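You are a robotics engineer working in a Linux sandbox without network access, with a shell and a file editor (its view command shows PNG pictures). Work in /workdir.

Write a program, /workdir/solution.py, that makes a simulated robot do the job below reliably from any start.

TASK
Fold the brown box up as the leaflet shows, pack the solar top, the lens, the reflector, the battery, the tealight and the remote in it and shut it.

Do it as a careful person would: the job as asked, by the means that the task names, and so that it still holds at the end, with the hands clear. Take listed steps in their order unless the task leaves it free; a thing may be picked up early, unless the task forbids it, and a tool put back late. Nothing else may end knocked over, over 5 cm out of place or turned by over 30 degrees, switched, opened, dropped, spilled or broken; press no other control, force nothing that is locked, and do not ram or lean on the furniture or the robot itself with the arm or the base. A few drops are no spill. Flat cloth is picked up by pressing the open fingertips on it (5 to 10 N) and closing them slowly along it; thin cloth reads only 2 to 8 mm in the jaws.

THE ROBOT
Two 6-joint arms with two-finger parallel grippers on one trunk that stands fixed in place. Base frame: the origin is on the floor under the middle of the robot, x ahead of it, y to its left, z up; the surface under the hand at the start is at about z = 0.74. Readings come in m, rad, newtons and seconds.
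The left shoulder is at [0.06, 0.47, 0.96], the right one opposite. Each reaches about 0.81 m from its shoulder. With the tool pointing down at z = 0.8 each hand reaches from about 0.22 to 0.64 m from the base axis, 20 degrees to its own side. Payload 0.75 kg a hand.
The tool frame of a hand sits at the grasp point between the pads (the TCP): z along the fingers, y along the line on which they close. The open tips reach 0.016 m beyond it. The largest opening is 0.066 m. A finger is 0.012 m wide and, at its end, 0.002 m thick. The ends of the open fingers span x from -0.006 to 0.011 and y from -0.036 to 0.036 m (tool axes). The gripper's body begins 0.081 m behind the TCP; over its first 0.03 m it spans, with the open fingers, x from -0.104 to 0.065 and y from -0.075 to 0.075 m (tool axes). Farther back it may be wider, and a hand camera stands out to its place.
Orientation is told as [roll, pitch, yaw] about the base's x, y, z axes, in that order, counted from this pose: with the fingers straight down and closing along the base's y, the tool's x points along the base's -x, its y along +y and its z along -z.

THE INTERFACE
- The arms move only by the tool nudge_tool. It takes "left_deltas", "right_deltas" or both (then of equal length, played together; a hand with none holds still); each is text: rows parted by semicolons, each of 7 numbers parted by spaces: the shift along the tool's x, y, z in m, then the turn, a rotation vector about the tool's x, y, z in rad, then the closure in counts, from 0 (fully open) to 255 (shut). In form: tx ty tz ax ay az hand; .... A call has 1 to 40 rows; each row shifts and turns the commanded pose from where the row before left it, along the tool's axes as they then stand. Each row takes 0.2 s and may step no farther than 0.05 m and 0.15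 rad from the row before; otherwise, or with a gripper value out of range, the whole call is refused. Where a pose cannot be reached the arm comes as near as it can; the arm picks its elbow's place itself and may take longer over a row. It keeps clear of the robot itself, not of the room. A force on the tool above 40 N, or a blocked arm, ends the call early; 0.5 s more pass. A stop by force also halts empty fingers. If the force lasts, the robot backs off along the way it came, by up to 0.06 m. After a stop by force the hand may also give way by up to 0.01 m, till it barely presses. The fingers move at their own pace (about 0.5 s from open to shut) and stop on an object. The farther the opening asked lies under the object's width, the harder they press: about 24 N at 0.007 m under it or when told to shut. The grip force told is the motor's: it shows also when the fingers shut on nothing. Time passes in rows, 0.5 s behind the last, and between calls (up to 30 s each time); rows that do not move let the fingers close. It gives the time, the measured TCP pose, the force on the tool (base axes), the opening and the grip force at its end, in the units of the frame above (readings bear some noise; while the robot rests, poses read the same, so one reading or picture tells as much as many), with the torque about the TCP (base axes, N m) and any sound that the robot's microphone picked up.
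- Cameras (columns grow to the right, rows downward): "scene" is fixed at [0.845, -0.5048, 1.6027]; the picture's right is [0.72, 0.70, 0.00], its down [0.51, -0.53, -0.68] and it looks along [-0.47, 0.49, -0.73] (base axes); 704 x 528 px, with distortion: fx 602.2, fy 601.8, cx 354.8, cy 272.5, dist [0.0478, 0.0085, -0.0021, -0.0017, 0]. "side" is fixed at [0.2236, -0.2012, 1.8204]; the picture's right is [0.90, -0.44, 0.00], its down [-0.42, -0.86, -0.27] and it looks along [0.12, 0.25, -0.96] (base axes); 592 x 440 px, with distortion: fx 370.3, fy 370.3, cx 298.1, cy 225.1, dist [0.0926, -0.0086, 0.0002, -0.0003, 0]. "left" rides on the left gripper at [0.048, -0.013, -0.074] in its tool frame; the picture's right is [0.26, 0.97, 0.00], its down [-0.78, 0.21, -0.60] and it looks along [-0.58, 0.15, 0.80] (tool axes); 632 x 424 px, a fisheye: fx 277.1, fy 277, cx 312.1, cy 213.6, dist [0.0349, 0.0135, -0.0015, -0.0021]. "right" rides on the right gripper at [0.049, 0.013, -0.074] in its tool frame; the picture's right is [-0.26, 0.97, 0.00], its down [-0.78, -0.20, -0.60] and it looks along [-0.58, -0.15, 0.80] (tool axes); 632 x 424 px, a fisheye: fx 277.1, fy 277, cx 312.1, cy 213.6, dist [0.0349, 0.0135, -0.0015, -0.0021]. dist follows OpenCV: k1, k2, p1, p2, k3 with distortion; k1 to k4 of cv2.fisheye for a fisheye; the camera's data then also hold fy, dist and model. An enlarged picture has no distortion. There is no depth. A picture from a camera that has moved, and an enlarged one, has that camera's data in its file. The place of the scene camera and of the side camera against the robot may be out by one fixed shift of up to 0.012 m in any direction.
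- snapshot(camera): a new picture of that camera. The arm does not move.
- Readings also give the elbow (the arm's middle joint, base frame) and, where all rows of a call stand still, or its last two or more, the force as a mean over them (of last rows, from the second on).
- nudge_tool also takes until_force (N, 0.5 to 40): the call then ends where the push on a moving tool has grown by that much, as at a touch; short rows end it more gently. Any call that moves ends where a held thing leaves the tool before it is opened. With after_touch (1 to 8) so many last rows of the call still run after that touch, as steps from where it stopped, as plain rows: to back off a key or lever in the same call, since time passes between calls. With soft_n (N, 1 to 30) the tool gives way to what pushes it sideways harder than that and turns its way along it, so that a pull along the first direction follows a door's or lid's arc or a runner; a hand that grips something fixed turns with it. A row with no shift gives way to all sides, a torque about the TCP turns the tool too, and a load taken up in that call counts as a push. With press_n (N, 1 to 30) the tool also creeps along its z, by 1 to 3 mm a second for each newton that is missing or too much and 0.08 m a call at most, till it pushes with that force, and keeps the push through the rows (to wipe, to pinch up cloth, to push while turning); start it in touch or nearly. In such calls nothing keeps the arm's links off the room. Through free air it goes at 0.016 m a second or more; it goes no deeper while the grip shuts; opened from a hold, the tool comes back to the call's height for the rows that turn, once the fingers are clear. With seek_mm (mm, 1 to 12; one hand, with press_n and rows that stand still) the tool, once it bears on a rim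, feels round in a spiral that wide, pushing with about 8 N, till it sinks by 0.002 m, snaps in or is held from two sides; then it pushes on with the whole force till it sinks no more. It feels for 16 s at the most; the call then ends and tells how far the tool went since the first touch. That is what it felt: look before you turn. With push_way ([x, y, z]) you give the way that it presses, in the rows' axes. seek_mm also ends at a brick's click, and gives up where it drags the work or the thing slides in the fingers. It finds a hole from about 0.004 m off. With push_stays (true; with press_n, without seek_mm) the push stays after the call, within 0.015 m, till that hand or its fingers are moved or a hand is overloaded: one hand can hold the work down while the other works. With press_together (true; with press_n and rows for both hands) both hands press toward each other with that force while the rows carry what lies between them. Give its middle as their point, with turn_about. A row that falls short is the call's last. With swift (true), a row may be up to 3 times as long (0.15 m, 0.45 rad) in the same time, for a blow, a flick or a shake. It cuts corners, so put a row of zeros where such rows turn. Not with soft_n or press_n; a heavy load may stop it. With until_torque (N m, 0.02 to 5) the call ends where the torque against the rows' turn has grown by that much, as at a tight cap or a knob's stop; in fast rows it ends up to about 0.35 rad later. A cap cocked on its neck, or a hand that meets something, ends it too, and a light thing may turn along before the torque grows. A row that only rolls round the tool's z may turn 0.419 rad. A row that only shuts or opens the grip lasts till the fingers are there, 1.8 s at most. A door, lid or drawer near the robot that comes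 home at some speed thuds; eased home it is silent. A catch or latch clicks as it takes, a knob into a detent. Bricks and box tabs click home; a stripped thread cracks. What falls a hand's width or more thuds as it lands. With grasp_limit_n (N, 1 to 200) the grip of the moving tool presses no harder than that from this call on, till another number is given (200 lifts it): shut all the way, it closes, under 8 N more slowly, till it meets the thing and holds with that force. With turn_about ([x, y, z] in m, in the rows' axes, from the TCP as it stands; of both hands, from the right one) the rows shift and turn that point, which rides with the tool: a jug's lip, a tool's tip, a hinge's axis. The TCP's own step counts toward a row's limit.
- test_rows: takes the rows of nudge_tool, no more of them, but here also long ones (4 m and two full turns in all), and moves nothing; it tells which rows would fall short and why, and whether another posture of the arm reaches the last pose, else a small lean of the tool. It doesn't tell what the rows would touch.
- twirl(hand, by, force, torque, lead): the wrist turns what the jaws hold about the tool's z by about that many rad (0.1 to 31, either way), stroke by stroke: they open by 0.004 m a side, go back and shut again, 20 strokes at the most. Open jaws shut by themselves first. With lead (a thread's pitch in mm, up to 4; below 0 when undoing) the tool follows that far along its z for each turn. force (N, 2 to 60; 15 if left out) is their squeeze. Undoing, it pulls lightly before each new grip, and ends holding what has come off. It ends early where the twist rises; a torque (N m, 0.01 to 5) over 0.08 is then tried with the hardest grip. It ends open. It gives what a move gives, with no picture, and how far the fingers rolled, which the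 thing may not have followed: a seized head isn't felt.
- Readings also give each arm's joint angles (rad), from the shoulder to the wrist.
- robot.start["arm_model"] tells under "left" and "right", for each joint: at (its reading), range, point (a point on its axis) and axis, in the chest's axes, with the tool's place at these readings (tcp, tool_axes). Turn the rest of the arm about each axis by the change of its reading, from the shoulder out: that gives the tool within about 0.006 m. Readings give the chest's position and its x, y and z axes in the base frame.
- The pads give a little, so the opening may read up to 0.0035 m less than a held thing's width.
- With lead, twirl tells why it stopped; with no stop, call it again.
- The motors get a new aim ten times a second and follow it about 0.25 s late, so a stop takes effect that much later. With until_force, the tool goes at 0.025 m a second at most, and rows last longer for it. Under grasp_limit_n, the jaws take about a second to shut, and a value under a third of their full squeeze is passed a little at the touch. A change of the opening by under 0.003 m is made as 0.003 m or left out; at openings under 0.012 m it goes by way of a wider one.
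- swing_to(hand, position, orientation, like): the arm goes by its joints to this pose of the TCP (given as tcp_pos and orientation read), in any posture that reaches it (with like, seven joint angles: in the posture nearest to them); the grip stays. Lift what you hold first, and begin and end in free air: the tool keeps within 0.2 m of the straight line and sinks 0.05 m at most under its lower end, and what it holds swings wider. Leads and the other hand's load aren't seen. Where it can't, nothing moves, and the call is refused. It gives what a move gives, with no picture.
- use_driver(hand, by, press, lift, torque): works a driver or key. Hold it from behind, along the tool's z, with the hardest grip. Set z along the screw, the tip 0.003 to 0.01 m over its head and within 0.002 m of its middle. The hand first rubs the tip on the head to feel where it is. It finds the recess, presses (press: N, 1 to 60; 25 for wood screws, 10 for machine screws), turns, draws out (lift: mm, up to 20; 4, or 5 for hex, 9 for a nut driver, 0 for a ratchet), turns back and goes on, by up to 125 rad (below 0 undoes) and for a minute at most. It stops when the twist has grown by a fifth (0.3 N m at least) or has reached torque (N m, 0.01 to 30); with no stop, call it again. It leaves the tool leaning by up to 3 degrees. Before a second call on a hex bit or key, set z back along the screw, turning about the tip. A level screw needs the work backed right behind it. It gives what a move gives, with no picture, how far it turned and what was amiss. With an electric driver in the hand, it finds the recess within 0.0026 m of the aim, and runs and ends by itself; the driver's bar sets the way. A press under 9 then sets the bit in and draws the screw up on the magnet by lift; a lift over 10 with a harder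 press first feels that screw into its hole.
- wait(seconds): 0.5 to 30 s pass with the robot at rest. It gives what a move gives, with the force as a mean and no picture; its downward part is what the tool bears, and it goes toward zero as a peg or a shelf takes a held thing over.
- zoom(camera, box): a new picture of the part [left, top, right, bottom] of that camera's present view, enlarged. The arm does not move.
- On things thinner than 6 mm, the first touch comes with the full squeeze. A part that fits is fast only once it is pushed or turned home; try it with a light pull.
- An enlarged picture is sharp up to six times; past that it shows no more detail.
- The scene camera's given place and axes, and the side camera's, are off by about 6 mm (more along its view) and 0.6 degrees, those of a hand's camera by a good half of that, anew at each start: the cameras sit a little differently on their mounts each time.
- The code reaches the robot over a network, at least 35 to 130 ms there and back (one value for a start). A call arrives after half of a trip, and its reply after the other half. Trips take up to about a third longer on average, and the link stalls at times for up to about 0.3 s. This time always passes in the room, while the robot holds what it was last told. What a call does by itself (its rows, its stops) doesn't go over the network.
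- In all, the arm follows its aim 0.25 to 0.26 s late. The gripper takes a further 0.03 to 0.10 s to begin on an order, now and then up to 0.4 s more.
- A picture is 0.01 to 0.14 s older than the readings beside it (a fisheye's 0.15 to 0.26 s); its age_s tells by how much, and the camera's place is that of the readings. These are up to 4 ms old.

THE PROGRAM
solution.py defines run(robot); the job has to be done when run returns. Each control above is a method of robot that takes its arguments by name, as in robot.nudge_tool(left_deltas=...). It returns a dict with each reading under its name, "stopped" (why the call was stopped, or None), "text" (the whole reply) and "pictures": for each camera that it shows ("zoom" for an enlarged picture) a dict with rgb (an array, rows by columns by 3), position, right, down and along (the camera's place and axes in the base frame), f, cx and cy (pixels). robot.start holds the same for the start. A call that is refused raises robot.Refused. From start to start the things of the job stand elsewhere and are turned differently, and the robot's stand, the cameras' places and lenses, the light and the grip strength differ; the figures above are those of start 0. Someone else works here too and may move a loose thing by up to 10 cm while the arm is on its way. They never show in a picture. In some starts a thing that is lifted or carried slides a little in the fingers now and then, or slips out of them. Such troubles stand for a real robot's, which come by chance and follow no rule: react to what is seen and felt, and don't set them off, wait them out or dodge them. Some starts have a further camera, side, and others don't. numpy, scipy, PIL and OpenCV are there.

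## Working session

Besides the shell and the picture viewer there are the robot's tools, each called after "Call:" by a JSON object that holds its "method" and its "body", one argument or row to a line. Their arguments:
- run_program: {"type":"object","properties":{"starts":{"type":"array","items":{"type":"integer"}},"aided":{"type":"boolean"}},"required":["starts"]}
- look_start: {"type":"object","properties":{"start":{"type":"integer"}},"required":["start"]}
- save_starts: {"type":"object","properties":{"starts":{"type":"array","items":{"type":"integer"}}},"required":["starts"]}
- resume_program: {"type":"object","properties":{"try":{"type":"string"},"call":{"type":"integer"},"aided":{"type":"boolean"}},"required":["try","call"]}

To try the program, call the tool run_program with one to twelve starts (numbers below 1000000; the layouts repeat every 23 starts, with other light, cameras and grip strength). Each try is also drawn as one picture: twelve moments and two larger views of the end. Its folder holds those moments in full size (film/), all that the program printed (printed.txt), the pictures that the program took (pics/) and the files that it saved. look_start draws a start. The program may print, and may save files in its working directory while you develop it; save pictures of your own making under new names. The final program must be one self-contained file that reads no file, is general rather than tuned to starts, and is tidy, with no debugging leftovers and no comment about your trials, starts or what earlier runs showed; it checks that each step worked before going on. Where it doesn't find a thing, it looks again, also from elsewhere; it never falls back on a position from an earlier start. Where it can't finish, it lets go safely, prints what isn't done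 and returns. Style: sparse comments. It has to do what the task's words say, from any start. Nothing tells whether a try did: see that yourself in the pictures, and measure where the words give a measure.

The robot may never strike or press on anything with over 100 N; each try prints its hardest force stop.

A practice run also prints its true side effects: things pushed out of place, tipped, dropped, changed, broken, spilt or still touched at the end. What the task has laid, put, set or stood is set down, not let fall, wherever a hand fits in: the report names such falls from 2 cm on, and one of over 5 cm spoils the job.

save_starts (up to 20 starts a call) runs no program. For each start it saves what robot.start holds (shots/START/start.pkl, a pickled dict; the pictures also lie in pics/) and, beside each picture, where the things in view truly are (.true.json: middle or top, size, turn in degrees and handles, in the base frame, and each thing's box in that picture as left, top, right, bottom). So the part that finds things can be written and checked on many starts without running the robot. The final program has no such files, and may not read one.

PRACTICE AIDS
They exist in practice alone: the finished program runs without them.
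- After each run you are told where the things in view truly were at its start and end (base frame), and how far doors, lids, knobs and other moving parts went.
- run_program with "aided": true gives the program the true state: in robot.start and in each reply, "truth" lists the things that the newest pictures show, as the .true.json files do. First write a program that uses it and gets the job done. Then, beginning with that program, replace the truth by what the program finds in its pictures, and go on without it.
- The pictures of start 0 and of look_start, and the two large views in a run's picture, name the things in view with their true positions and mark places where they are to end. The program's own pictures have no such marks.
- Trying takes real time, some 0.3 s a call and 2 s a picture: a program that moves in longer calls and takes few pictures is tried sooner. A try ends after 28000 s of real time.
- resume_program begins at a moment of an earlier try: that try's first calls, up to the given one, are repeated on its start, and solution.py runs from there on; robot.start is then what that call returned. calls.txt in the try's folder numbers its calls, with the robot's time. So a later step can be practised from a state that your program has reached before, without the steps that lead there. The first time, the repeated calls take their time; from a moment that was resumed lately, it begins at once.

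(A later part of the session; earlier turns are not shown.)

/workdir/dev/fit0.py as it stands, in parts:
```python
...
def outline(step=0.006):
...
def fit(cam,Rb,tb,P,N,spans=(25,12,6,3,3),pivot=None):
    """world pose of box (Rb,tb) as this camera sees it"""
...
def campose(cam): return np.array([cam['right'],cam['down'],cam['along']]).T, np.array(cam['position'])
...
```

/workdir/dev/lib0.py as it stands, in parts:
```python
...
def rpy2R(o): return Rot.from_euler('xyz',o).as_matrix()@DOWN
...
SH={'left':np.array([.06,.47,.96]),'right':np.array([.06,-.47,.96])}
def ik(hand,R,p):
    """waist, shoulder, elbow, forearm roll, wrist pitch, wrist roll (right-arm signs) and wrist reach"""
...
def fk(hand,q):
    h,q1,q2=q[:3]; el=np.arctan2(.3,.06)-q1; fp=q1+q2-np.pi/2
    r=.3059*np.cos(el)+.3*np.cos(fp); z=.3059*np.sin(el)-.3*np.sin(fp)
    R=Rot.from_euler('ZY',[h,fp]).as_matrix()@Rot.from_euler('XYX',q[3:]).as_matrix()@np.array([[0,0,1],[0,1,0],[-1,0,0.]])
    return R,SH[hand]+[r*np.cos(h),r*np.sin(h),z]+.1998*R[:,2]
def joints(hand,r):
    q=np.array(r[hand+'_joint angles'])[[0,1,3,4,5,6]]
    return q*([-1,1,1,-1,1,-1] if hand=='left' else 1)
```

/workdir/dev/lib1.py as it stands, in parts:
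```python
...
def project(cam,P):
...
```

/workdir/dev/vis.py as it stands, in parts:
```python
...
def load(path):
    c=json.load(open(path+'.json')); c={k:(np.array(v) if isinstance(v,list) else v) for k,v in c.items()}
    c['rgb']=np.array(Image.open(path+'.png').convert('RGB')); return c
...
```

```bash
cd /workdir/dev; cat > an_cal3.py <<'E'
import sys
from fit0 import *
from lib0 import *
from scipy.optimize import least_squares
np.set_printoptions(linewidth=200,suppress=True,precision=2)
b,model,data=pickle.load(open(sys.argv[1],'rb'))
P,N=outline()
R0=Rot.from_euler('z',b['yaw'],degrees=True).as_matrix(); t0=np.array([*b['centre'][:2],0.74])
def T(R,p): M=np.eye(4);M[:3,:3]=R;M[:3,3]=p;return M
def E(v): return T(Rot.from_rotvec(v[3:]).as_matrix(),v[:3])
def L(M): return np.r_[M[:3,3],Rot.from_matrix(M[:3,:3]).as_rotvec()]
inv=np.linalg.inv
obs=[]
for h,cam,rd,cmd in data:
    Rb,tb,ok,r,tgt=fit(cam,R0,t0,P,N,spans=(30,25,20,12,6,3,3))
    C=T(*campose(cam)); CB=inv(T(Rb,tb))@C   # camera in box
    X=P[ok]@Rb.T+tb; u=project(cam,X); t=project(cam,X+1e-4*np.cross([0,0,1],N[ok])@Rb.T)-u; t/=np.linalg.norm(t,axis=1)[:,None]; n=t[:,::-1]*[1,-1]
    J=[]
    for j in range(6):
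        M=C@inv(E(np.eye(6)[j]*1e-5))@inv(C); J.append(((project(cam,X@M[:3,:3].T+M[:3,3])-u)*n).sum(1)/1e-5)
    J=np.array(J).T; w=1/(1+(r/.5)**2); H=J.T@(J*w[:,None])/ (1.0**2)
    cov=inv(H)+np.diag([.0003**2]*3+[.0015**2]*3)
    tool=T(rpy2R(rd[h+'_orientation']),rd[h+'_tcp_pos'])
    obs.append((h,joints(h,rd),tool,inv(tool)@C,T(R0,t0)@CB,np.linalg.cholesky(inv(cov)).T,np.sqrt(np.diag(cov))))
def chain(h,q,dq,geo):
    M=T(np.eye(3),SH[h])@E(geo[0])
    M=M@E(np.r_[0,0,0,0,0,q[0]+dq[0]])@E(geo[1])@E(np.r_[0,0,0,0,q[1]+dq[1],0])@E(np.r_[.06,0,.3,0,0,0])@E(geo[2])@E(np.r_[0,0,0,0,q[2]+dq[2]-np.pi/2,0])@E(np.r_[.3,0,0,q[3]+dq[3],0,0])@E(geo[3])
    return M@E(np.r_[0,0,0,0,q[4]+dq[4],0])@E(geo[4])@E(np.r_[.1998,0,0,q[5]+dq[5],0,0])@T(np.array([[0,0,1],[0,1,0],[-1,0,0.]]),np.zeros(3))
for h in SH:
    O=[o for o in obs if o[0]==h]
    X0=O[0][3]
    print('eye spread',np.array([L(inv(X0)@o[3]) for o in O]).std(0)*1000,'fk-read',np.array([L(inv(o[2])@chain(h,o[1],np.zeros(6),np.zeros((5,6)))) for o in O]).std(0)*1000)
    S=dict(off=np.full(6,.04),eye=np.r_[[.003]*3,[.006]*3],base=np.r_[[.005]*3,[.006]*3],geo=np.tile(np.r_[[.002]*3,[.004]*3],4),scale=np.full(6,.01),sin=np.full(12,.01),grav=np.full(4,.03))
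    for parts in (['off','eye'],['off','eye','base'],['off','eye','geo'],['off','eye','base','geo'],['off','eye','scale'],['off','eye','sin'],['off','eye','base','sin'],['off','eye','base','grav']):
        def un(x):
            d={k:np.zeros(len(v)) for k,v in S.items()}; i=0
            for k in parts: d[k]=x[i:i+len(S[k])]*S[k]; i+=len(S[k])
            return d
        def errs(x):
            d=un(x); out=[]
            for o in O:
                q=o[1]; a=.3059*np.cos(np.arctan2(.3,.06)-q[1]); b_=.3*np.cos(q[1]+q[2]-np.pi/2); g=d['grav']
                dq=d['off']+d['scale']*q+d['sin'][:6]*np.sin(q)+d['sin'][6:]*np.cos(q)+[0,g[0]*(a+b_*.7),g[1]*b_,g[2]*np.sin(q[3])*np.sin(q[4])*.2,0,0]
                out.append(L(inv(o[4])@chain(h,q,dq,np.r_[d['base'],d['geo']].reshape(5,6))@o[3]@E(d['eye'])))
            return out
        f=lambda x: np.r_[np.concatenate([o[5]@e for o,e in zip(O,errs(x))]),x]
        r=least_squares(f,np.zeros(sum(len(S[k]) for k in parts)))
        print(h,parts,'chi2',round(2*r.cost),'prior',round((r.x**2).sum()),'rms',1000*np.array(errs(r.x)).std(0))
        if parts==['off','eye','base']: print({k:1000*v for k,v in un(r.x).items() if k in parts})
E
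python3 an_cal3.py ../runs/014_start7/cal.pkl
```

```text
eye spread [0.35 0.22 0.19 0.97 0.82 0.5 ] fk-read [0.44 0.31 0.39 0.97 0.94 0.89]
left ['off', 'eye'] chi2 927 prior 12 rms [2.31 2.51 1.31 7.73 5.43 3.57]
left ['off', 'eye', 'base'] chi2 166 prior 19 rms [1.29 1.44 0.99 3.81 3.75 1.99]
{'off': array([ -2.7 ,   8.38,   4.45,  -1.81,  55.8 , -13.56]), 'eye': array([ -0.73,   0.11,   5.37, -11.65,  -4.8 ,  -3.74]), 'base': array([14.22,  2.98,  2.92, -2.98, -2.84, -0.06])}
left ['off', 'eye', 'geo'] chi2 410 prior 57 rms [1.16 1.82 0.92 4.32 3.44 2.23]
left ['off', 'eye', 'base', 'geo'] chi2 140 prior 20 rms [1.15 1.32 0.94 3.54 3.66 1.78]
left ['off', 'eye', 'scale'] chi2 835 prior 12 rms [2.09 2.36 1.23 8.1  5.75 2.8 ]
left ['off', 'eye', 'sin'] chi2 787 prior 31 rms [2.1  2.3  1.14 7.34 5.87 2.94]
left ['off', 'eye', 'base', 'sin'] chi2 155 prior 21 rms [1.21 1.39 0.98 3.56 3.51 1.81]
left ['off', 'eye', 'base', 'grav'] chi2 164 prior 19 rms [1.28 1.41 1.   3.85 3.71 1.92]
eye spread [0.19 0.24 0.18 0.79 0.52 0.51] fk-read [0.43 0.42 0.3  0.96 1.09 1.03]
right ['off', 'eye'] chi2 214 prior 2 rms [1.56 2.54 1.48 9.42 3.77 2.23]
right ['off', 'eye', 'base'] chi2 107 prior 4 rms [1.34 2.49 1.55 9.02 3.88 1.61]
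{'off': array([  3.67, -11.12,   8.31, -15.79,  -5.73,  28.31]), 'eye': array([ 2.51,  0.26,  0.83, -2.55,  0.2 ,  0.41]), 'base': array([ 0.9 ,  2.17, -0.3 ,  3.89,  8.49,  0.08])}
right ['off', 'eye', 'geo'] chi2 140 prior 5 rms [1.21 2.38 1.27 8.99 3.36 1.56]
right ['off', 'eye', 'base', 'geo'] chi2 84 prior 9 rms [1.07 2.17 1.4  8.66 3.3  1.43]
right ['off', 'eye', 'scale'] chi2 179 prior 3 rms [1.35 2.32 1.49 9.56 3.99 2.15]
right ['off', 'eye', 'sin'] chi2 166 prior 8 rms [1.33 2.32 1.51 9.54 3.92 1.99]
right ['off', 'eye', 'base', 'sin'] chi2 92 prior 6 rms [1.22 2.36 1.55 9.03 3.8  1.46]
right ['off', 'eye', 'base', 'grav'] chi2 105 prior 4 rms [1.34 2.48 1.54 9.21 3.83 1.62]
```

```bash
cd /workdir/dev
cat > a_core.py <<'E'
import numpy as np
import cv2
from scipy.ndimage import map_coordinates
from scipy.optimize import least_squares
from scipy.spatial.transform import Rotation

X, Y, Z = np.eye(3)
inv = np.linalg.inv
DOWN = np.diag([-1., 1., -1.])
UPPER_ARM, FOREARM, HAND = .3059, .3, .1998
UPPER_BEND = np.arctan2(.3, .06)
JOINT_LOW = np.array([-3.0, -1.78, .07, -3.0, -1.8, -3.0])
JOINT_HIGH = np.array([3.0, 1.19, 3.07, 3.0, 2.16, 3.0])
JOINT_FRICTION = np.array([.0035, .012, .0075, .004, .004, .004])
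OPEN = .066


class Trouble(Exception):
    pass


def unit(v):
    v = np.asarray(v, float)
    return v / np.linalg.norm(v)


def pose(R=np.eye(3), p=(0, 0, 0)):
    T = np.eye(4)
    T[:3, :3], T[:3, 3] = R, p
    return T


def shift(*p):
    return pose(p=np.hstack(p))


def rot(axis, degrees):
    return Rotation.from_rotvec(unit(axis) * np.radians(degrees)).as_matrix()


def turn(axis, degrees, about=(0, 0, 0)):
    R = rot(axis, degrees)
    return pose(R, np.asarray(about) - R @ about)


def from_vector(v):
    return pose(Rotation.from_rotvec(v[3:]).as_matrix(), v[:3])


def to_vector(T):
    return np.r_[T[:3, 3], Rotation.from_matrix(T[:3, :3]).as_rotvec()]


def apply(T, points):
    return np.asarray(points, float) @ T[:3, :3].T + T[:3, 3]


def facing(z, y):
    """Tool axes with the fingers along z, closing as nearly along y as can be."""
    z = unit(z)
    y = unit(np.asarray(y, float) - np.dot(y, z) * z)
    return np.array([np.cross(y, z), y, z]).T


def fingertip(side=0, gap=0.):
    return np.array([.006, side * gap / 2, .016])


def tool_at(R, place, point=fingertip()):
    return pose(R, np.asarray(place, float) - R @ point)


class Arm:
    """Kinematics of one arm, its calibration and the state of its joints' friction."""

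    def __init__(self, name, reply):
        self.name = name
        self.shoulder = np.array(reply['arm_model'][name]['point'][1]) + reply['chest position']
        self.signs = np.array([-1, 1, 1, -1, 1, -1]) if name == 'left' else np.ones(6)
        self.offsets, self.mount, self.eye = np.zeros(6), np.eye(4), None
        self.gap = reply[name + '_finger_gap']
        self.trim = np.zeros(6)
        self.read(reply)
        self.restart()

    def read(self, reply):
        self.q = np.array(reply[self.name + '_joint angles'])[[0, 1, 3, 4, 5, 6]] * self.signs
        R = Rotation.from_euler('xyz', reply[self.name + '_orientation']).as_matrix() @ DOWN
        self.reading = pose(R, reply[self.name + '_tcp_pos'])
        self.opening = reply[self.name + '_finger_gap']

    def restart(self):
        self.sent, self.aim, self.way = self.reading, self.q, np.zeros(6)

    def forward(self, q):
        rise, dip = UPPER_BEND - q[1], q[1] + q[2] - np.pi / 2
        r = UPPER_ARM * np.cos(rise) + FOREARM * np.cos(dip)
        z = UPPER_ARM * np.sin(rise) - FOREARM * np.sin(dip)
        R = (Rotation.from_euler('ZY', [q[0], dip]) * Rotation.from_euler('XYX', q[3:])).as_matrix() @ rot(Y, 90)
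        return pose(R, self.shoulder + [r * np.cos(q[0]), r * np.sin(q[0]), z] + HAND * R[:, 2])

    def true(self, q):
        return self.mount @ self.forward(q + self.offsets)

    def solve(self, T, near=None):
        """Joint readings that put the real tool at T, or None."""
        T = inv(self.mount) @ T
        w = T[:3, 3] - HAND * T[:3, 2] - self.shoulder
        r, d = np.hypot(w[0], w[1]), np.linalg.norm(w)
        if not .1 < d < UPPER_ARM + FOREARM - .003:
            return None
        waist = np.arctan2(w[1], w[0])
        rise = np.arctan2(w[2], r) + np.arccos((UPPER_ARM ** 2 + d * d - FOREARM ** 2) / (2 * UPPER_ARM * d))
        dip = -np.arctan2(w[2] - UPPER_ARM * np.sin(rise), r - UPPER_ARM * np.cos(rise))
        M = Rotation.from_euler('ZY', [waist, dip]).as_matrix().T @ T[:3, :3] @ rot(Y, -90)
        a, b, c = Rotation.from_matrix(M).as_euler('XYX')
        if near is not None and np.cos(a - near[3]) < 0:
            a, b, c = a - np.copysign(np.pi, a), -b, c - np.copysign(np.pi, c)
        q = np.array([waist, UPPER_BEND - rise, dip + np.pi / 2 - UPPER_BEND + rise, a, b, c]) - self.offsets
        return q if np.all((q > JOINT_LOW) & (q < JOINT_HIGH)) else None

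    def order(self, q):
        """The pose to command so that sag and friction leave the joints at q."""
        self.way = np.clip(self.way + (q - self.aim) / .001, -1, 1)
        self.aim = q
        upper, fore = UPPER_ARM * np.cos(UPPER_BEND - q[1]), FOREARM * np.sin(q[1] + q[2])
        sag = np.array([0, .004 + .045 * upper + .025 * fore, .025 * fore, 0, 0, 0])
        return self.forward(q + JOINT_FRICTION * self.way - sag + self.trim)

    @property
    def now(self):
        return self.true(self.q)

    @property
    def goal(self):
        return self.true(self.aim)

    def tip(self, side=0):
        return apply(self.now, fingertip(side, self.opening))


class Rig:
    def __init__(self, robot):
        self.robot = robot
        self.left, self.right = self.arms = [Arm(name, robot.start) for name in ('left', 'right')]

    def call(self, control, **arguments):
        reply = getattr(self.robot, control)(**arguments)
        for arm in self.arms:
            arm.read(reply)
        return reply

    def swing(self, arm, T):
        q = arm.solve(T)
        if q is None:
            raise Trouble('a pose is out of reach')
        sent = arm.order(q)
        angles = Rotation.from_matrix(sent[:3, :3] @ DOWN).as_euler('xyz')
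        like = np.insert(q * arm.signs, 2, 0)
        self.call('swing_to', hand=arm.name, position=sent[:3, 3].tolist(), orientation=angles.tolist(), like=like.tolist())
        arm.sent = sent

    def move(self, ways, step=.03, **options):
        """Takes each arm through its waypoints: poses, or (pose, gap) pairs. False where a force stopped it."""
        ways = {arm: [w if isinstance(w, tuple) else (w, None) for w in way] for arm, way in ways.items()}
        length = max(map(len, ways.values()))
        last = {arm: (arm.goal, arm.gap, arm.aim) for arm in ways}
        plan = {arm: [] for arm in ways}
        for i in range(length):
            targets = {arm: way[min(i, len(way) - 1)] for arm, way in ways.items()}
            moves = {arm: to_vector(inv(last[arm][0]) @ targets[arm][0]) for arm in ways}
            count = max(max(np.linalg.norm(v[:3]) / step, np.linalg.norm(v[3:]) / min(.09, step * 10)) for v in moves.values())
            count = max(1, int(np.ceil(count - .01)))
            for arm, (T, gap) in targets.items():
                start, first_gap, q = last[arm]
                gap = first_gap if gap is None else gap
                for t in np.arange(1, count + 1) / count:
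                    q = arm.solve(start @ from_vector(moves[arm] * t), q)
                    if q is None:
                        raise Trouble(f'the {arm.name} hand cannot reach {np.round(T[:3, 3], 3)}')
                    plan[arm].append((q, first_gap + t * (gap - first_gap)))
                last[arm] = T, gap, q
        for i in range(0, len(plan[arm]), 40):
            texts = {}
            for arm, rows in plan.items():
                lines = []
                for q, arm.gap in rows[i:i + 40]:
                    sent = arm.order(q)
                    closure = int(np.clip(round(255 * (1 - arm.gap / OPEN)), 0, 255))
                    lines.append(' '.join(f'{v:.6f}' for v in to_vector(inv(arm.sent) @ sent)) + f' {closure}')
                    arm.sent = sent
                texts[arm.name + '_deltas'] = ';'.join(lines)
            reply = self.call('nudge_tool', **texts, **options)
            if reply['stopped']:
                print('stopped:', reply['stopped'])
                for arm in ways:
                    arm.restart()
                return False
        return True

    def settle(self, arms, tolerance=.001, tries=4):
        """In free air: corrects what the friction model left over."""
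        goals = {arm: arm.goal for arm in arms}
        for _ in range(tries):
            off = [arm for arm in arms if np.linalg.norm(apply(goals[arm], fingertip()) - arm.tip()) > tolerance]
            if not off:
                return
            for arm in off:
                arm.trim = np.clip(arm.trim + .8 * (arm.aim - arm.q), -.015, .015)
                arm.aim = arm.q
            self.move({arm: [goals[arm]] for arm in off})

    def look(self, camera, pause=.6):
        if pause:
            self.call('wait', seconds=pause)
        reply = self.call('snapshot', camera=camera)
        arm = {a.name: a for a in self.arms}.get(camera)
        return View(reply['pictures'][camera], camera, arm)
E
cat > a_vis.py <<'E'


class View:
    """A picture with its camera. T is the camera's pose: x right, y down, z along."""

    def __init__(self, picture, name, arm=None):
        self.name, self.arm, self.rgb = name, arm, picture['rgb']
        self.model, self.dist = picture.get('model'), picture.get('dist')
        self.focal = np.array([picture['f'], picture.get('fy', picture['f'])])
        self.centre = np.array([picture['cx'], picture['cy']])
        u, _, v = np.linalg.svd(np.array([picture['right'], picture['down'], picture['along']]).T)
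        self.T = pose(u @ v, picture['position'])
        if arm:
            if arm.eye is None:
                arm.eye = arm.first_eye = inv(arm.reading) @ self.T
            self.q = arm.q
            self.T = arm.now @ arm.eye

    def project(self, points, T=None):
        p = apply(inv(self.T if T is None else T), points)
        xy, z = p[..., :2], p[..., 2:]
        if self.model == 'fisheye':
            r = np.linalg.norm(xy, axis=-1, keepdims=True) + 1e-12
            a = np.arctan2(r, z)
            xy = xy / r * a * np.polyval([*self.dist[::-1], 1], a * a)
        else:
            xy = xy / np.maximum(z, 1e-3)
            if self.model:
                k1, k2, p1, p2, k3 = self.dist
                x, y = xy[..., 0], xy[..., 1]
                r = x * x + y * y
                g = 1 + r * (k1 + r * (k2 + r * k3))
                xy = np.stack([x * g + 2 * p1 * x * y + p2 * (r + 2 * x * x), y * g + p1 * (r + 2 * y * y) + 2 * p2 * x * y], -1)
        return xy * self.focal + self.centre

    def inside(self, uv, margin=4):
        return np.all((uv > margin) & (uv < np.array(self.rgb.shape[1::-1]) - 1 - margin), -1)


def sample(image, uv):
    return map_coordinates(image, [uv[..., 1], uv[..., 0]], order=1, mode='nearest')


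HALF_OUTLINE = [(0, .2135), (.039, .2135), (.040, .2165), (.071, .2165), (.073, .2135), (.0945, .2135), (.098, .1615), (.1045, .161),
                (.140, .161), (.150, .141), (.150, .104), (.1515, .103), (.1515, -.103), (.150, -.104), (.150, -.141), (.140, -.161),
                (.1045, -.161), (.098, -.164), (.106, -.1665), (.113, -.1715), (.122, -.182), (.131, -.195), (.139, -.210), (.139, -.337),
                (.098, -.353), (.097, -.3605), (.091, -.3605), (.080, -.403), (0, -.403)]
CARD = .003


def outline(step=.006):
    """Points on the flat blank's upper rim, and the outward direction at each."""
    corners = np.array(HALF_OUTLINE + [(-x, y) for x, y in HALF_OUTLINE[-2:0:-1]])
    points, normals = [], []
    for a, b in zip(corners, np.roll(corners, -1, 0)):
        length = np.linalg.norm(b - a)
        if length > .009:
            count = int(length / step)
            for t in (np.arange(count) + .5) / count:
                points.append([*(a + t * (b - a)), CARD])
                normals.append(unit([a[1] - b[1], b[0] - a[0], 0]))
    return np.array(points), np.array(normals)


def sight_blank(view, T, spans=(30, 25, 20, 12, 6, 3, 3)):
    """The camera's pose against the flat blank, from the guess T, with its information matrix and the count of rim points that fit."""
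    rgb = view.rgb.astype(np.float32)
    brown, grey = cv2.GaussianBlur(rgb[..., 0] - rgb[..., 2], (0, 0), .7), rgb.mean(2)
    rim, outward = outline()
    for span in spans:
        uv = view.project(rim, T)
        along = view.project(rim + 1e-4 * np.cross(Z, outward), T) - uv
        normal = along[:, ::-1] * [1, -1] / np.linalg.norm(along, axis=1)[:, None]
        normal *= np.sign((normal * (view.project(rim + 1e-4 * outward, T) - uv)).sum(1))[:, None]
        s = np.arange(-span - 4, span + 4.01, .5)
        line = uv[:, None] + s[None, :, None] * normal[:, None]
        b, g = sample(brown, line), sample(grey, line)
        drop = (b[:, 6:-10] - b[:, 10:-6]) * (g[:, 16:] > .6 * g[:, :-16])
        i, k = np.arange(len(uv)), np.clip(drop.argmax(1), 1, drop.shape[1] - 2)
        before, peak, after = drop[i, k - 1], drop[i, k], drop[i, k + 1]
        found = s[8 + k] + .5 * np.clip(.5 * (before - after) / np.minimum(before - 2 * peak + after, -1e-6), -1, 1)
        ok = (peak > 12) & view.inside(uv)
        target = (uv + found[:, None] * normal)[ok]

        def misses(T):
            return ((view.project(rim[ok], T) - target) * normal[ok]).sum(1)

        for _ in range(5):
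            r = misses(T)
            J = np.array([(misses(T @ from_vector(e * 1e-5)) - r) / 1e-5 for e in np.eye(6)]).T
            weighted = J.T / (1 + (r / max(span / 6, .5)) ** 2)
            T = T @ from_vector(-np.linalg.solve(weighted @ J + np.diag([10] * 3 + [.3] * 3) * span ** 2, weighted @ r))
    return T, weighted @ J, int((abs(r) < 1).sum())


def whitener(information):
    spread = inv(information + np.eye(6)) + np.diag([.0004 ** 2] * 3 + [.002 ** 2] * 3)
    return np.linalg.cholesky(inv(spread)).T


def calibrate(arm, sightings):
    """Fits the arm's joint offsets, mount and camera mount to (joints, camera pose, whitener) triples."""
    spread = np.r_[[.035] * 6, [.008] * 3, [.005] * 3, [.003] * 3, [.006] * 3]

    def misses(x):
        v = x * spread
        arm.offsets = v[:6]
        arm.mount = shift(arm.shoulder) @ from_vector(v[6:12]) @ shift(-arm.shoulder)
        arm.eye = arm.first_eye @ from_vector(v[12:])
        return np.concatenate([W @ to_vector(inv(T) @ arm.true(q) @ arm.eye) for q, T, W in sightings] + [x])

    fit = least_squares(misses, np.zeros(18), loss='soft_l1', f_scale=2)
    return misses(fit.x)
E
cat > x_dev.py <<'E'


import pickle, os
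np.set_printoptions(linewidth=200, suppress=True, precision=1)
class Spy:
    def __init__(s, robot, n=0): s.r=robot; s.n=n; s.start=robot.start; s.Refused=robot.Refused; s.truth={}; s.note(robot.start)
    def note(s, r):
        for t in r.get('truth',[]) or []: s.truth[t['name']]=t
        s.fresh={t['name'] for t in r.get('truth',[]) or []}; s.last=r
    def __getattr__(s, k):
        def f(**kw):
            r=getattr(s.r,k)(**kw); s.n+=1; s.note(r); return r
        return f
def short(n): return n[10:].replace('right','N').replace('left','F').replace(' ','').replace('front','f').replace('back','b')
def ang(g): return ' '.join(f"{short(n)}={t['now']:.1f}" for n,t in g.robot.truth.items() if 'now' in t and abs(t['now'])>.5 and n in g.robot.fresh)
def truebox(g):
    t=g.robot.truth['brown box']; return pose(rot(Z,t['yaw']+180),[*t['centre'][:2],.74])
def tell(g,tag,*arms):
    B=inv(truebox(g)); t=g.robot.truth['brown box']; s=tag
    for a in arms:
        s+=f" {a.name[0]} tip {1000*apply(B,a.tip())} off {1000*(a.tip()-apply(a.goal,fingertip()))} F {np.round(g.robot.last[a.name+'_ft_force'])} gap {1000*a.opening:.0f}"
    print(s,'|',ang(g),'| box',t['centre'],t['yaw'],t['tilt'])
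def save(g,name):
    r=g.robot; g.robot=None; pickle.dump((g,r.n),open(name+'.pkl','wb')); g.robot=r; print('saved',name,'call',r.n)
class U(pickle.Unpickler):
    def find_class(s,m,n): return globals()[n] if n in globals() and isinstance(globals()[n],type) else super().find_class(m,n)
def load(robot,path):
    d,n=pickle.load(open('/workdir/runs/'+path+'.pkl','rb'))
    def mk(o):
        if isinstance(o,dict) and '__cls' in o:
            if id(o) not in seen:
                x=seen[id(o)]=object.__new__(globals()[o['__cls']]); x.__dict__.update({k:mk(v) for k,v in o.items() if k!='__cls'})
            return seen[id(o)]
        if isinstance(o,(list,tuple)): return type(o)(mk(v) for v in o)
        if isinstance(o,dict): return {k:mk(v) for k,v in o.items()}
        return o
    seen={}; g=mk(d); g.robot=Spy(robot,n); return g
def save(g,name):
    seen={}
    def un(o):
        if isinstance(o,Spy): return None
        if type(o).__name__ in globals() and isinstance(o,globals()[type(o).__name__]) and hasattr(o,'__dict__'):
            if id(o) not in seen:
                x=seen[id(o)]={'__cls':type(o).__name__}; x.update({k:un(v) for k,v in o.__dict__.items()})
            return seen[id(o)]
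        if isinstance(o,(list,tuple)): return type(o)(un(v) for v in o)
        if isinstance(o,dict): return {k:un(v) for k,v in o.items()}
        return o
    pickle.dump((un(g),g.robot.n),open(name+'.pkl','wb')); print('saved',name,'call',g.robot.n)
def aided_calibration(g):
    B=truebox(g)
    g.swing(g.right,pose(DOWN,[.3,-.45,1.0]))
    for arm,sg in ((g.left,1),(g.right,-1)):
        S=[]
        for yaw,lean,side,p in ((60,25,0,(.36,.1,.9)),(90,45,0,(.40,.02,.84)),(0,30,10,(.3,.05,.88)),(-30,20,-10,(.3,0,.92)),(120,35,20,(.5,.1,.87)),(160,30,10,(.5,.12,.92)),(90,10,-15,(.4,.12,.85)),(45,10,20,(.38,.08,.86))):
            R=rot(X,-sg*lean)@rot(Y,-side)@rot(Z,-sg*yaw)@DOWN
            T=pose(R,np.array(p)*[1,sg,1]+[0,-.1*(sg<0),0])
            if S: g.move({arm:[T]})
            else: g.swing(arm,T)
            v=g.look(arm.name); C,H,n=sight_blank(v,inv(B)@v.T)
            e=to_vector(inv(v.T)@B@C)
            if n>40: S.append((v.q,B@C,whitener(H))); r=calibrate(arm,S)
            print(arm.name,n,1000*e,round((r**2).sum()))
        g.move({arm:[pose(DOWN,[.3,sg*.4,1.0])]})
        print(1000*arm.offsets,1000*to_vector(inv(arm.first_eye)@arm.eye))
E
cat > x1.py <<'E'
def run(robot):
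    g=Rig(Spy(robot)); aided_calibration(g); save(g,'cal')
    B=truebox(g)
    for arm,sg in ((g.left,1),(g.right,-1)):
        for lean,p in ((20,(-.05,.05)),(45,(0,0))):
            R=rot(X,-sg*lean)@rot(Z,-sg*90)@DOWN
            g.move({arm:[B@tool_at(R,[p[0],sg*p[1],.05])]}); g.move({arm:[(B@tool_at(R,[p[0],sg*p[1],.012]),0.)]},step=.01); tell(g,'above',arm)
            n=g.robot.n; g.settle([arm]); tell(g,f'settled {g.robot.n-n}',arm)
            for z in (.003,0,-.004): g.move({arm:[B@tool_at(R,[p[0],sg*p[1],z])]},step=.003); tell(g,f'z {z}',arm)
            g.move({arm:[B@tool_at(R,[p[0],sg*p[1],.05])]},step=.01)
        g.move({arm:[pose(DOWN,[.3,sg*.4,1.0])]})
E
cat > mk.sh <<'E'
#!/bin/bash
cd /workdir/dev; cat a_*.py x_dev.py "$@" > ../solution.py; python3 -c "import ast;ast.parse(open('../solution.py').read())"
E
chmod +x mk.sh; ./mk.sh x1.py
```

```text
(no output)
```

Call:
{"method": "run_program", "body": {
  "starts": [7],
  "aided": true
}}

```text
start 7: the program crashed; ended at 5 s after 4 calls; force stops 0; side effects: none; picture: runs/016_start7/film.png
truly, at the start (base frame, m): brown box middle [0.462, -0.051, 0.741], turned -179.0 degrees; solar top middle [0.328, 0.237, 0.75], turned 12.0 degrees; brown box inside top [0.462, -0.053, 0.743], turned -179.0 degrees; lens middle [0.311, 0.319, 0.751], turned 13.0 degrees; reflector middle [0.423, 0.219, 0.752], turned 0.0 degrees; battery middle [0.46, 0.361, 0.748], turned 7.0 degrees; tealight middle [0.532, 0.234, 0.753], turned 45.0 degrees; remote middle [0.632, 0.242, 0.748], turned 14.0 degrees; brown box right front ear middle [0.332, 0.079, 0.741], turned to -0.0 degrees (shut 90.0, open 0.0); brown box right side middle [0.335, -0.054, 0.741], turned to 0.0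 degrees (shut 90.0, open 0.0); brown box inner wall middle [0.458, 0.138, 0.741], turned to 0.0 degrees (shut 90.0, open 0.0); brown box wall top middle [0.459, 0.11, 0.741], turned to -0.0 degrees (shut 90.0, open 0.0); brown box front wall middle [0.459, 0.081, 0.741], turned to -0.0 degrees (shut 90.0, open 0.0); brown box right back ear middle [0.337, -0.185, 0.741], turned to 0.0 degrees (shut 90.0, open 0.0); brown box left front ear middle [0.586, 0.084, 0.741], turned to -0.0 degrees (shut 90.0, open 0.0); brown box back wall middle [0.464, -0.184, 0.741], turned to -0.0 degrees (shut 90.0, open 0.0)
truly, at the end (base frame, m): brown box middle [0.462, -0.051, 0.741], turned -179.0 degrees; solar top middle [0.328, 0.237, 0.75], turned 12.0 degrees; brown box inside top [0.462, -0.053, 0.743], turned -179.0 degrees; lens middle [0.311, 0.319, 0.751], turned 13.0 degrees; reflector middle [0.423, 0.219, 0.752], turned 0.0 degrees; battery middle [0.46, 0.361, 0.748], turned 7.0 degrees; tealight middle [0.532, 0.234, 0.753], turned 45.0 degrees; remote middle [0.632, 0.242, 0.748], turned 14.0 degrees; brown box right front ear middle [0.332, 0.079, 0.741], turned to -0.0 degrees (shut 90.0, open 0.0); brown box wall top middle [0.459, 0.11, 0.741], turned to -0.0 degrees (shut 90.0, open 0.0); brown box front wall middle [0.459, 0.081, 0.741], turned to -0.0 degrees (shut 90.0, open 0.0); brown box inner wall middle [0.458, 0.138, 0.741], turned to 0.0 degrees (shut 90.0, open 0.0); brown box right side middle [0.335, -0.054, 0.741], turned to 0.0 degrees (shut 90.0, open 0.0); brown box left front ear middle [0.586, 0.084, 0.741], turned to -0.0 degrees (shut 90.0, open 0.0); brown box right lid wing middle [0.35, -0.316, 0.741], turned to 0.0 degrees (shut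 90.0, open 0.0); brown box lid flap middle [0.469, -0.433, 0.741], turned to 0.0 degrees (shut 90.0, open 0.0)
truly, parts that move: brown box right front ear turns from 90 (shut) to 0 (open) degrees: -0 at the start, -0 to -0 on the way, -0 at the end; brown box right side turns from 90 (shut) to 0 (open) degrees: 0 at the start, 0 to 0 on the way, 0 at the end; brown box inner wall turns from 90 (shut) to 0 (open) degrees: 0 at the start, 0 to 0 on the way, 0 at the end; brown box wall top turns from 90 (shut) to 0 (open) degrees: -0 at the start, -0 to -0 on the way, -0 at the end; brown box front wall turns from 90 (shut) to 0 (open) degrees: -0 at the start, -0 to -0 on the way, -0 at the end; brown box right back ear turns from 90 (shut) to 0 (open) degrees: 0 at the start, 0 to 0 on the way, 0 at the end; brown box left front ear turns from 90 (shut) to 0 (open) degrees: -0 at the start, -0 to -0 on the way, -0 at the end; brown box back wall turns from 90 (shut) to 0 (open) degrees: -0 at the start, -0 to -0 on the way, -0 at the end
Traceback (most recent call last):
  File "solution.py", line 398, in run
    g=Rig(Spy(robot)); aided_calibration(g); save(g,'cal')
                       ~~~~~~~~~~~~~~~~~^^^
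  File "solution.py", line 391, in aided_calibration
    v=g.look(arm.name); C,H,n=sight_blank(v,inv(B)@v.T)
  File "solution.py", line 216, in look
    reply = self.call('snapshot', camera=camera)
  File "solution.py", line 150, in call
    arm.read(reply)
    ~~~~~~~~^^^^^^^
  File "solution.py", line 87, in read
    self.q = np.array(reply[self.name + '_joint angles'])[[0, 1, 3, 4, 5, 6]] * self.signs
                      ~~~~~^^^^^^^^^^^^^^^^^^^^^^^^^^^^^
KeyError: 'left_joint angles'
```

```bash
cd /workdir/dev; sed -i "s/reply = self.call('snapshot', camera=camera)/reply = self.robot.snapshot(camera=camera)/" a_core.py; ./mk.sh x1.py
```

```text
(no output)
```

Call:
{"method": "run_program", "body": {
  "starts": [7],
  "aided": true
}}

```text
start 7: the program ran to its end; ended at 132 s after 87 calls; force stops 0; side effects: none; picture: runs/017_start7/film.png
truly, at the start (base frame, m): brown box middle [0.462, -0.051, 0.741], turned -179.0 degrees; solar top middle [0.328, 0.237, 0.75], turned 12.0 degrees; brown box inside top [0.462, -0.053, 0.743], turned -179.0 degrees; lens middle [0.311, 0.319, 0.751], turned 13.0 degrees; reflector middle [0.423, 0.219, 0.752], turned 0.0 degrees; battery middle [0.46, 0.361, 0.748], turned 7.0 degrees; tealight middle [0.532, 0.234, 0.753], turned 45.0 degrees; remote middle [0.632, 0.242, 0.748], turned 14.0 degrees; brown box right front ear middle [0.332, 0.079, 0.741], turned to -0.0 degrees (shut 90.0, open 0.0); brown box right side middle [0.335, -0.054, 0.741], turned to 0.0 degrees (shut 90.0, open 0.0); brown box inner wall middle [0.458, 0.138, 0.741], turned to 0.0 degrees (shut 90.0, open 0.0); brown box wall top middle [0.459, 0.11, 0.741], turned to -0.0 degrees (shut 90.0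, open 0.0); brown box front wall middle [0.459, 0.081, 0.741], turned to -0.0 degrees (shut 90.0, open 0.0); brown box right back ear middle [0.337, -0.185, 0.741], turned to 0.0 degrees (shut 90.0, open 0.0); brown box left front ear middle [0.586, 0.084, 0.741], turned to -0.0 degrees (shut 90.0, open 0.0); brown box back wall middle [0.464, -0.184, 0.741], turned to -0.0 degrees (shut 90.0, open 0.0)
truly, at the end (base frame, m): brown box middle [0.465, -0.048, 0.742], turned -179.0 degrees; solar top middle [0.328, 0.237, 0.75], turned 12.0 degrees; brown box inside top [0.465, -0.05, 0.743], turned -179.0 degrees; lens middle [0.311, 0.319, 0.751], turned 13.0 degrees; reflector middle [0.423, 0.219, 0.752], turned 0.0 degrees; battery middle [0.46, 0.361, 0.748], turned 7.0 degrees; tealight middle [0.532, 0.234, 0.753], turned 45.0 degrees; remote middle [0.632, 0.242, 0.748], turned 14.0 degrees; brown box right lid wing middle [0.352, -0.313, 0.742], turned to 0.0 degrees (shut 90.0, open 0.0); brown box lid flap middle [0.471, -0.43, 0.741], turned to 0.0 degrees (shut 90.0, open 0.0); brown box lid middle [0.469, -0.307, 0.741], turned to 0.0 degrees (shut 90.0, open 0.0); brown box right back ear middle [0.34, -0.182, 0.742], turned to 0.0 degrees (shut 90.0, open 0.0); brown box back wall middle [0.467, -0.18, 0.742], turned to -0.0 degrees (shut 90.0, open 0.0); stock carton middle [0.485, 0.645, 0.765], turned -91.0 degrees; brown box left lid wing middle [0.586, -0.309, 0.742], turned to 0.0 degrees (shut 90.0, open 0.0); brown box inner wall middle [0.461, 0.142, 0.742], turned to -0.0 degrees (shut 90.0, open 0.0)
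truly, parts that move: brown box right front ear turns from 90 (shut) to 0 (open) degrees: -0 at the start, -0 to -0 on the way, 0 at the end; brown box right side turns from 90 (shut) to 0 (open) degrees: 0 at the start, 0 to 0 on the way, 0 at the end; brown box inner wall turns from 90 (shut) to 0 (open) degrees: 0 at the start, 0 to 0 on the way, -0 at the end; brown box wall top turns from 90 (shut) to 0 (open) degrees: -0 at the start, -0 to -0 on the way, -0 at the end; brown box front wall turns from 90 (shut) to 0 (open) degrees: -0 at the start, -0 to -0 on the way, 0 at the end; brown box right back ear turns from 90 (shut) to 0 (open) degrees: 0 at the start, 0 to 0 on the way, 0 at the end; brown box left front ear turns from 90 (shut) to 0 (open) degrees: -0 at the start, -0 to -0 on the way, 0 at the end; brown box back wall turns from 90 (shut) to 0 (open) degrees: -0 at the start, -0 to -0 on the way, -0 at the end
  1.9 -1.1 -3.8] 16
right 135 [ 0.7 -0.5 -0.2  3.4  0.6  0.2] 20
right 134 [-0.7 -1.5 -0.9 -0.6 -1.2  0.2] 24
[  5.4  -1.2  -2.5 -12.2  -4.8  26.8] [ 2.3  0.9  0.8 -0.9  1.3  1.3]
saved cal call 51
above l tip [-52.8  48.7  13.6] off [-2.7 -1.3  1.6] F [ 1. -2.  4.] gap 0 |  | box [0.462, -0.051, 0.741] -179.0 0
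settled 4 l tip [-48.8  49.2  14.3] off [ 1.2 -0.7  2.3] F [-2.  1. -4.] gap 0 |  | box [0.462, -0.051, 0.741] -179.0 0
z 0.003 l tip [-46.6  47.8   7. ] off [ 3.5 -2.1  4. ] F [-6.  6.  4.] gap 0 |  | box [0.462, -0.051, 0.741] -179.0 0
z 0 l tip [-46.6  47.9   4.8] off [ 3.4 -2.   4.8] F [-9. 10.  4.] gap 0 |  | box [0.462, -0.051, 0.741] -179.0 0
z -0.004 l tip [-46.4  48.3   2.9] off [ 3.6 -2.7  6.9] F [-2.  3.  5.] gap 0 |  | box [0.462, -0.052, 0.741] -179.0 0
above l tip [ 1.  -1.8 17.1] off [ 1.1 -1.7  5.1] F [-10.   9.   6.] gap 0 |  | box [0.462, -0.051, 0.741] -179.0 0
settled 4 l tip [ 0.4 -1.4 13.9] off [ 0.4 -1.4  1.9] F [ 4. -2.  1.] gap 0 |  | box [0.462, -0.051, 0.741] -179.0 0
z 0.003 l tip [ 0.9 -1.5  4.8] off [ 1.  -1.5  1.8] F [-5.  4.  6.] gap 0 |  | box [0.462, -0.051, 0.741] -179.0 0
z 0 l tip [ 0.4 -1.6  4.6] off [ 1.5 -2.6  4.6] F [-8.  8.  9.] gap 0 |  | box [0.463, -0.052, 0.741] -179.0 0
z -0.004 l tip [ 2.1 -1.3  4.2] off [ 3.1 -3.3  8.2] F [-7.  8. 11.] gap 0 |  | box [0.463, -0.053, 0.741] -179.0 0
above r tip [-49.6 -50.8  12.4] off [ 0.4 -0.8  0.4] F [2. 2. 4.] gap 0 |  | box [0.462, -0.051, 0.742] -179.0 0
settled 1 r tip [-50.7 -49.8  11.5] off [-0.7  0.2 -0.5] F [ 1. -1.  4.] gap 0 |  | box [0.462, -0.051, 0.742] -179.0 0
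z 0.003 r tip [-50.9 -50.    3.1] off [-0.9  0.   0.1] F [-7. -6.  6.] gap 0 |  | box [0.462, -0.051, 0.741] -179.0 0
z 0 r tip [-50.7 -49.8   3. ] off [0.3 1.2 3. ] F [-8. -7.  9.] gap 0 |  | box [0.463, -0.05, 0.741] -179.0 0
z -0.004 r tip [-50.6 -48.8   2.8] off [2.4 4.2 6.8] F [-4. -4. 10.] gap 0 |  | box [0.465, -0.048, 0.741] -179.0 0
above r tip [-1.  -2.4 12.6] off [ 1.  -0.4  0.6] F [-9. -6.  4.] gap 0 |  | box [0.464, -0.049, 0.741] -179.0 0
settled 1 r tip [-2.  -1.6 12.8] off [0.1 0.4 0.8] F [ 1. -0.  2.] gap 0 |  | box [0.464, -0.049, 0.741] -179.0 0
z 0.003 r tip [-1.4 -1.1  3.8] off [0.6 0.8 0.8] F [-8. -6.  8.] gap 0 |  | box [0.464, -0.049, 0.741] -179.0 0
z 0 r tip [-1.  -0.7  4. ] off [2.  2.2 4. ] F [-10.  -6.   9.] gap 0 |  | box [0.465, -0.048, 0.741] -179.0 0
z -0.004 r tip [ 1.  -1.5  4. ] off [4.1 2.5 8. ] F [-8. -5. 10.] gap 0 |  | box [0.465, -0.047, 0.741] -179.0 0
```

```bash
cd /workdir/dev; cat > an_id3.py <<'E'
from lib0 import *
np.set_printoptions(linewidth=200,suppress=True,precision=2)
def jac(h,q):
    R,p=fk(h,q); J=[]
    for e in np.eye(6)*1e-6:
        R1,p1=fk(h,q+e); J.append(np.r_[p1-p,Rot.from_matrix(R1@R.T).as_rotvec()]/1e-6)
    return np.array(J).T
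for s in (7,30,55):
    model,data=pickle.load(open(f'../runs/015_start{s}/id.pkl','rb'))
    for h in SH:
        Qc=np.array([ik(h,*d[2][h])[0] for d in data]); Qm=np.array([joints(h,d[1]) for d in data])
        tau=np.array([jac(h,q).T@np.r_[d[1][h+'_ft_force'],d[1][h+'_ft_torque']] for q,d in zip(Qm,data)])
        e=Qm-Qc; out=[]
        a=.3059*np.cos(np.arctan2(.3,.06)-Qm[:,1]); b=.3*np.sin(Qm[:,1]+Qm[:,2])
        for j in range(6):
            A=np.c_[tau[:,j],np.ones(len(e))]
            if j==1: A=np.c_[A,a,b]
            if j==2: A=np.c_[A,b]
            x=np.linalg.lstsq(A,e[:,j],rcond=None)[0]; out.append(f'k={1/x[0]:.0f} {1000*x[1:]} r{1000*(A@x-e[:,j]).std():.1f} t{tau[:,j].std():.2f}')
        print(s,h,' | '.join(out))
E
python3 an_id3.py
```

```text
7 left k=1038 [-0.5] r3.1 t0.43 | k=164 [ 5.12 -2.94 29.06] r7.9 t0.81 | k=518 [-1.74 30.22] r3.6 t2.04 | k=316 [2.8] r5.2 t0.18 | k=-2702 [0.01] r4.0 t1.34 | k=59 [-2.64] r5.0 t0.05
7 right k=808 [0.18] r3.0 t0.43 | k=232 [ 6.58 11.74 30.19] r8.2 t1.09 | k=441 [ 11.   -32.46] r5.5 t2.23 | k=264 [-0.43] r5.2 t0.21 | k=-4586 [1.41] r4.0 t1.41 | k=-128 [-0.56] r5.6 t0.06
30 left k=1805 [-0.5] r3.4 t0.41 | k=152 [12.2   0.6  -1.52] r7.7 t0.82 | k=465 [-8.7  55.98] r3.2 t2.00 | k=273 [3.42] r5.9 t0.18 | k=-2150 [0.76] r4.0 t1.30 | k=317 [-3.65] r6.3 t0.05
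30 right k=757 [1.08] r2.8 t0.49 | k=218 [-11.38   9.55  99.15] r7.6 t1.02 | k=474 [ 19.58 -69.87] r4.5 t2.19 | k=289 [-1.25] r4.6 t0.19 | k=-6120 [1.54] r4.7 t1.36 | k=312 [0.66] r5.1 t0.06
55 left k=835 [-1.39] r3.4 t0.43 | k=213 [ 21.55 -11.25 -35.58] r8.1 t0.98 | k=414 [-15.42  87.04] r3.7 t2.25 | k=218 [3.01] r5.6 t0.22 | k=-1249 [-0.99] r5.2 t1.34 | k=1633 [-3.82] r5.8 t0.06
55 right k=780 [1.11] r3.3 t0.48 | k=300 [-3.68 19.88 69.35] r9.2 t1.14 | k=395 [ 13.39 -49.02] r6.2 t2.35 | k=214 [-1.64] r4.3 t0.21 | k=-10464 [2.36] r4.5 t1.43 | k=37 [1.19] r5.7 t0.05
```

```bash
cd /workdir/dev; python3 - <<'E'
s=open('a_core.py').read()
s=s.replace("OPEN = .066\n","JOINT_STIFFNESS = np.array([166., 170., 150., 40., 40., 15.])\nOPEN = .066\n")
s=s.replace('''    @property
    def now(self):''','''    def pushing(self, T, force, point=fingertip()):
        """The pose to aim at so that the point of a tool held up at T pushes with that force."""
        q = self.solve(T, self.aim)
        if q is None:
            raise Trouble(f'the {self.name} hand cannot reach {np.round(T[:3, 3], 3)}')
        J = np.array([apply(self.true(q + e * 1e-5), point) - apply(T, point) for e in np.eye(6)]) / 1e-5
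        return self.true(q + J @ force / JOINT_STIFFNESS)

    @property
    def now(self):''')
open('a_core.py','w').write(s)
E
cat > x2.py <<'E'
def run(robot):
    g=load(robot,'017_start7/cal'); L,R=g.left,g.right; g.call('wait',seconds=.5)
    B=truebox(g)
    RL=rot(X,-40)@rot(Z,-90)@DOWN
    g.move({L:[(B@tool_at(RL,[0,.06,.05]),.03)]}); g.move({L:[B@tool_at(RL,[0,.06,.008])]},step=.01); g.settle([L])
    g.move({L:[L.pushing(B@tool_at(RL,[0,.06,.003]),-15*Z)]},step=.004); tell(g,'hold',L)
    B=truebox(g)
    R0=rot(Y,-20)@rot(Z,90)@DOWN; side=1 if R0[0,1]<0 else -1; P=fingertip(side,OPEN)
    def at(p,F=(0,0,0)): return R.pushing(B@tool_at(R0,p,P),B[:3,:3]@F,P)
    def t(tag): print(tag,'tip',1000*apply(inv(B),R.tip(side)),g.robot.last['right_ft_force'],ang(g),g.robot.truth['brown box']['centre'])
    for top,Fn in ((30,8),(45,8),(60,8)):
        g.move({R:[at([-.16,-.05,.06])]}); g.move({R:[at([-.158,-.05,.006])]},step=.01); g.settle([R]); t('above')
        g.move({R:[at([-.158,-.05,0.0005],[0,0,-2])]},step=.003); t('down')
        g.move({R:[at([-.1515,-.05,0.0005],[Fn,0,-2])]},step=.003); t('in')
        for a0,a1 in ((0,6),(6,15),(15,top)):
            W=[]
            for a in np.arange(a0+3,a1+.1,3):
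                M=turn(Y,a,[-.1015,0,.0015]); W.append(at(apply(M,[-.1515,-.05,.0008]),M[:3,:3]@[Fn,0,1]))
            g.move({R:W},step=.006); t(f'arc {a1}')
        g.look('scene',0)
        p=apply(M,[-.1515,-.05,.0008])
        g.move({R:[at(p+[-.01,0,0]),at([-.175,-.05,p[2]])]},step=.006); t('released')
        g.call('wait',seconds=3); t('later')
        if g.robot.truth['brown box right side']['now']>5: break
    save(g,'up')
E
./mk.sh x2.py
```

```text
(no output)
```

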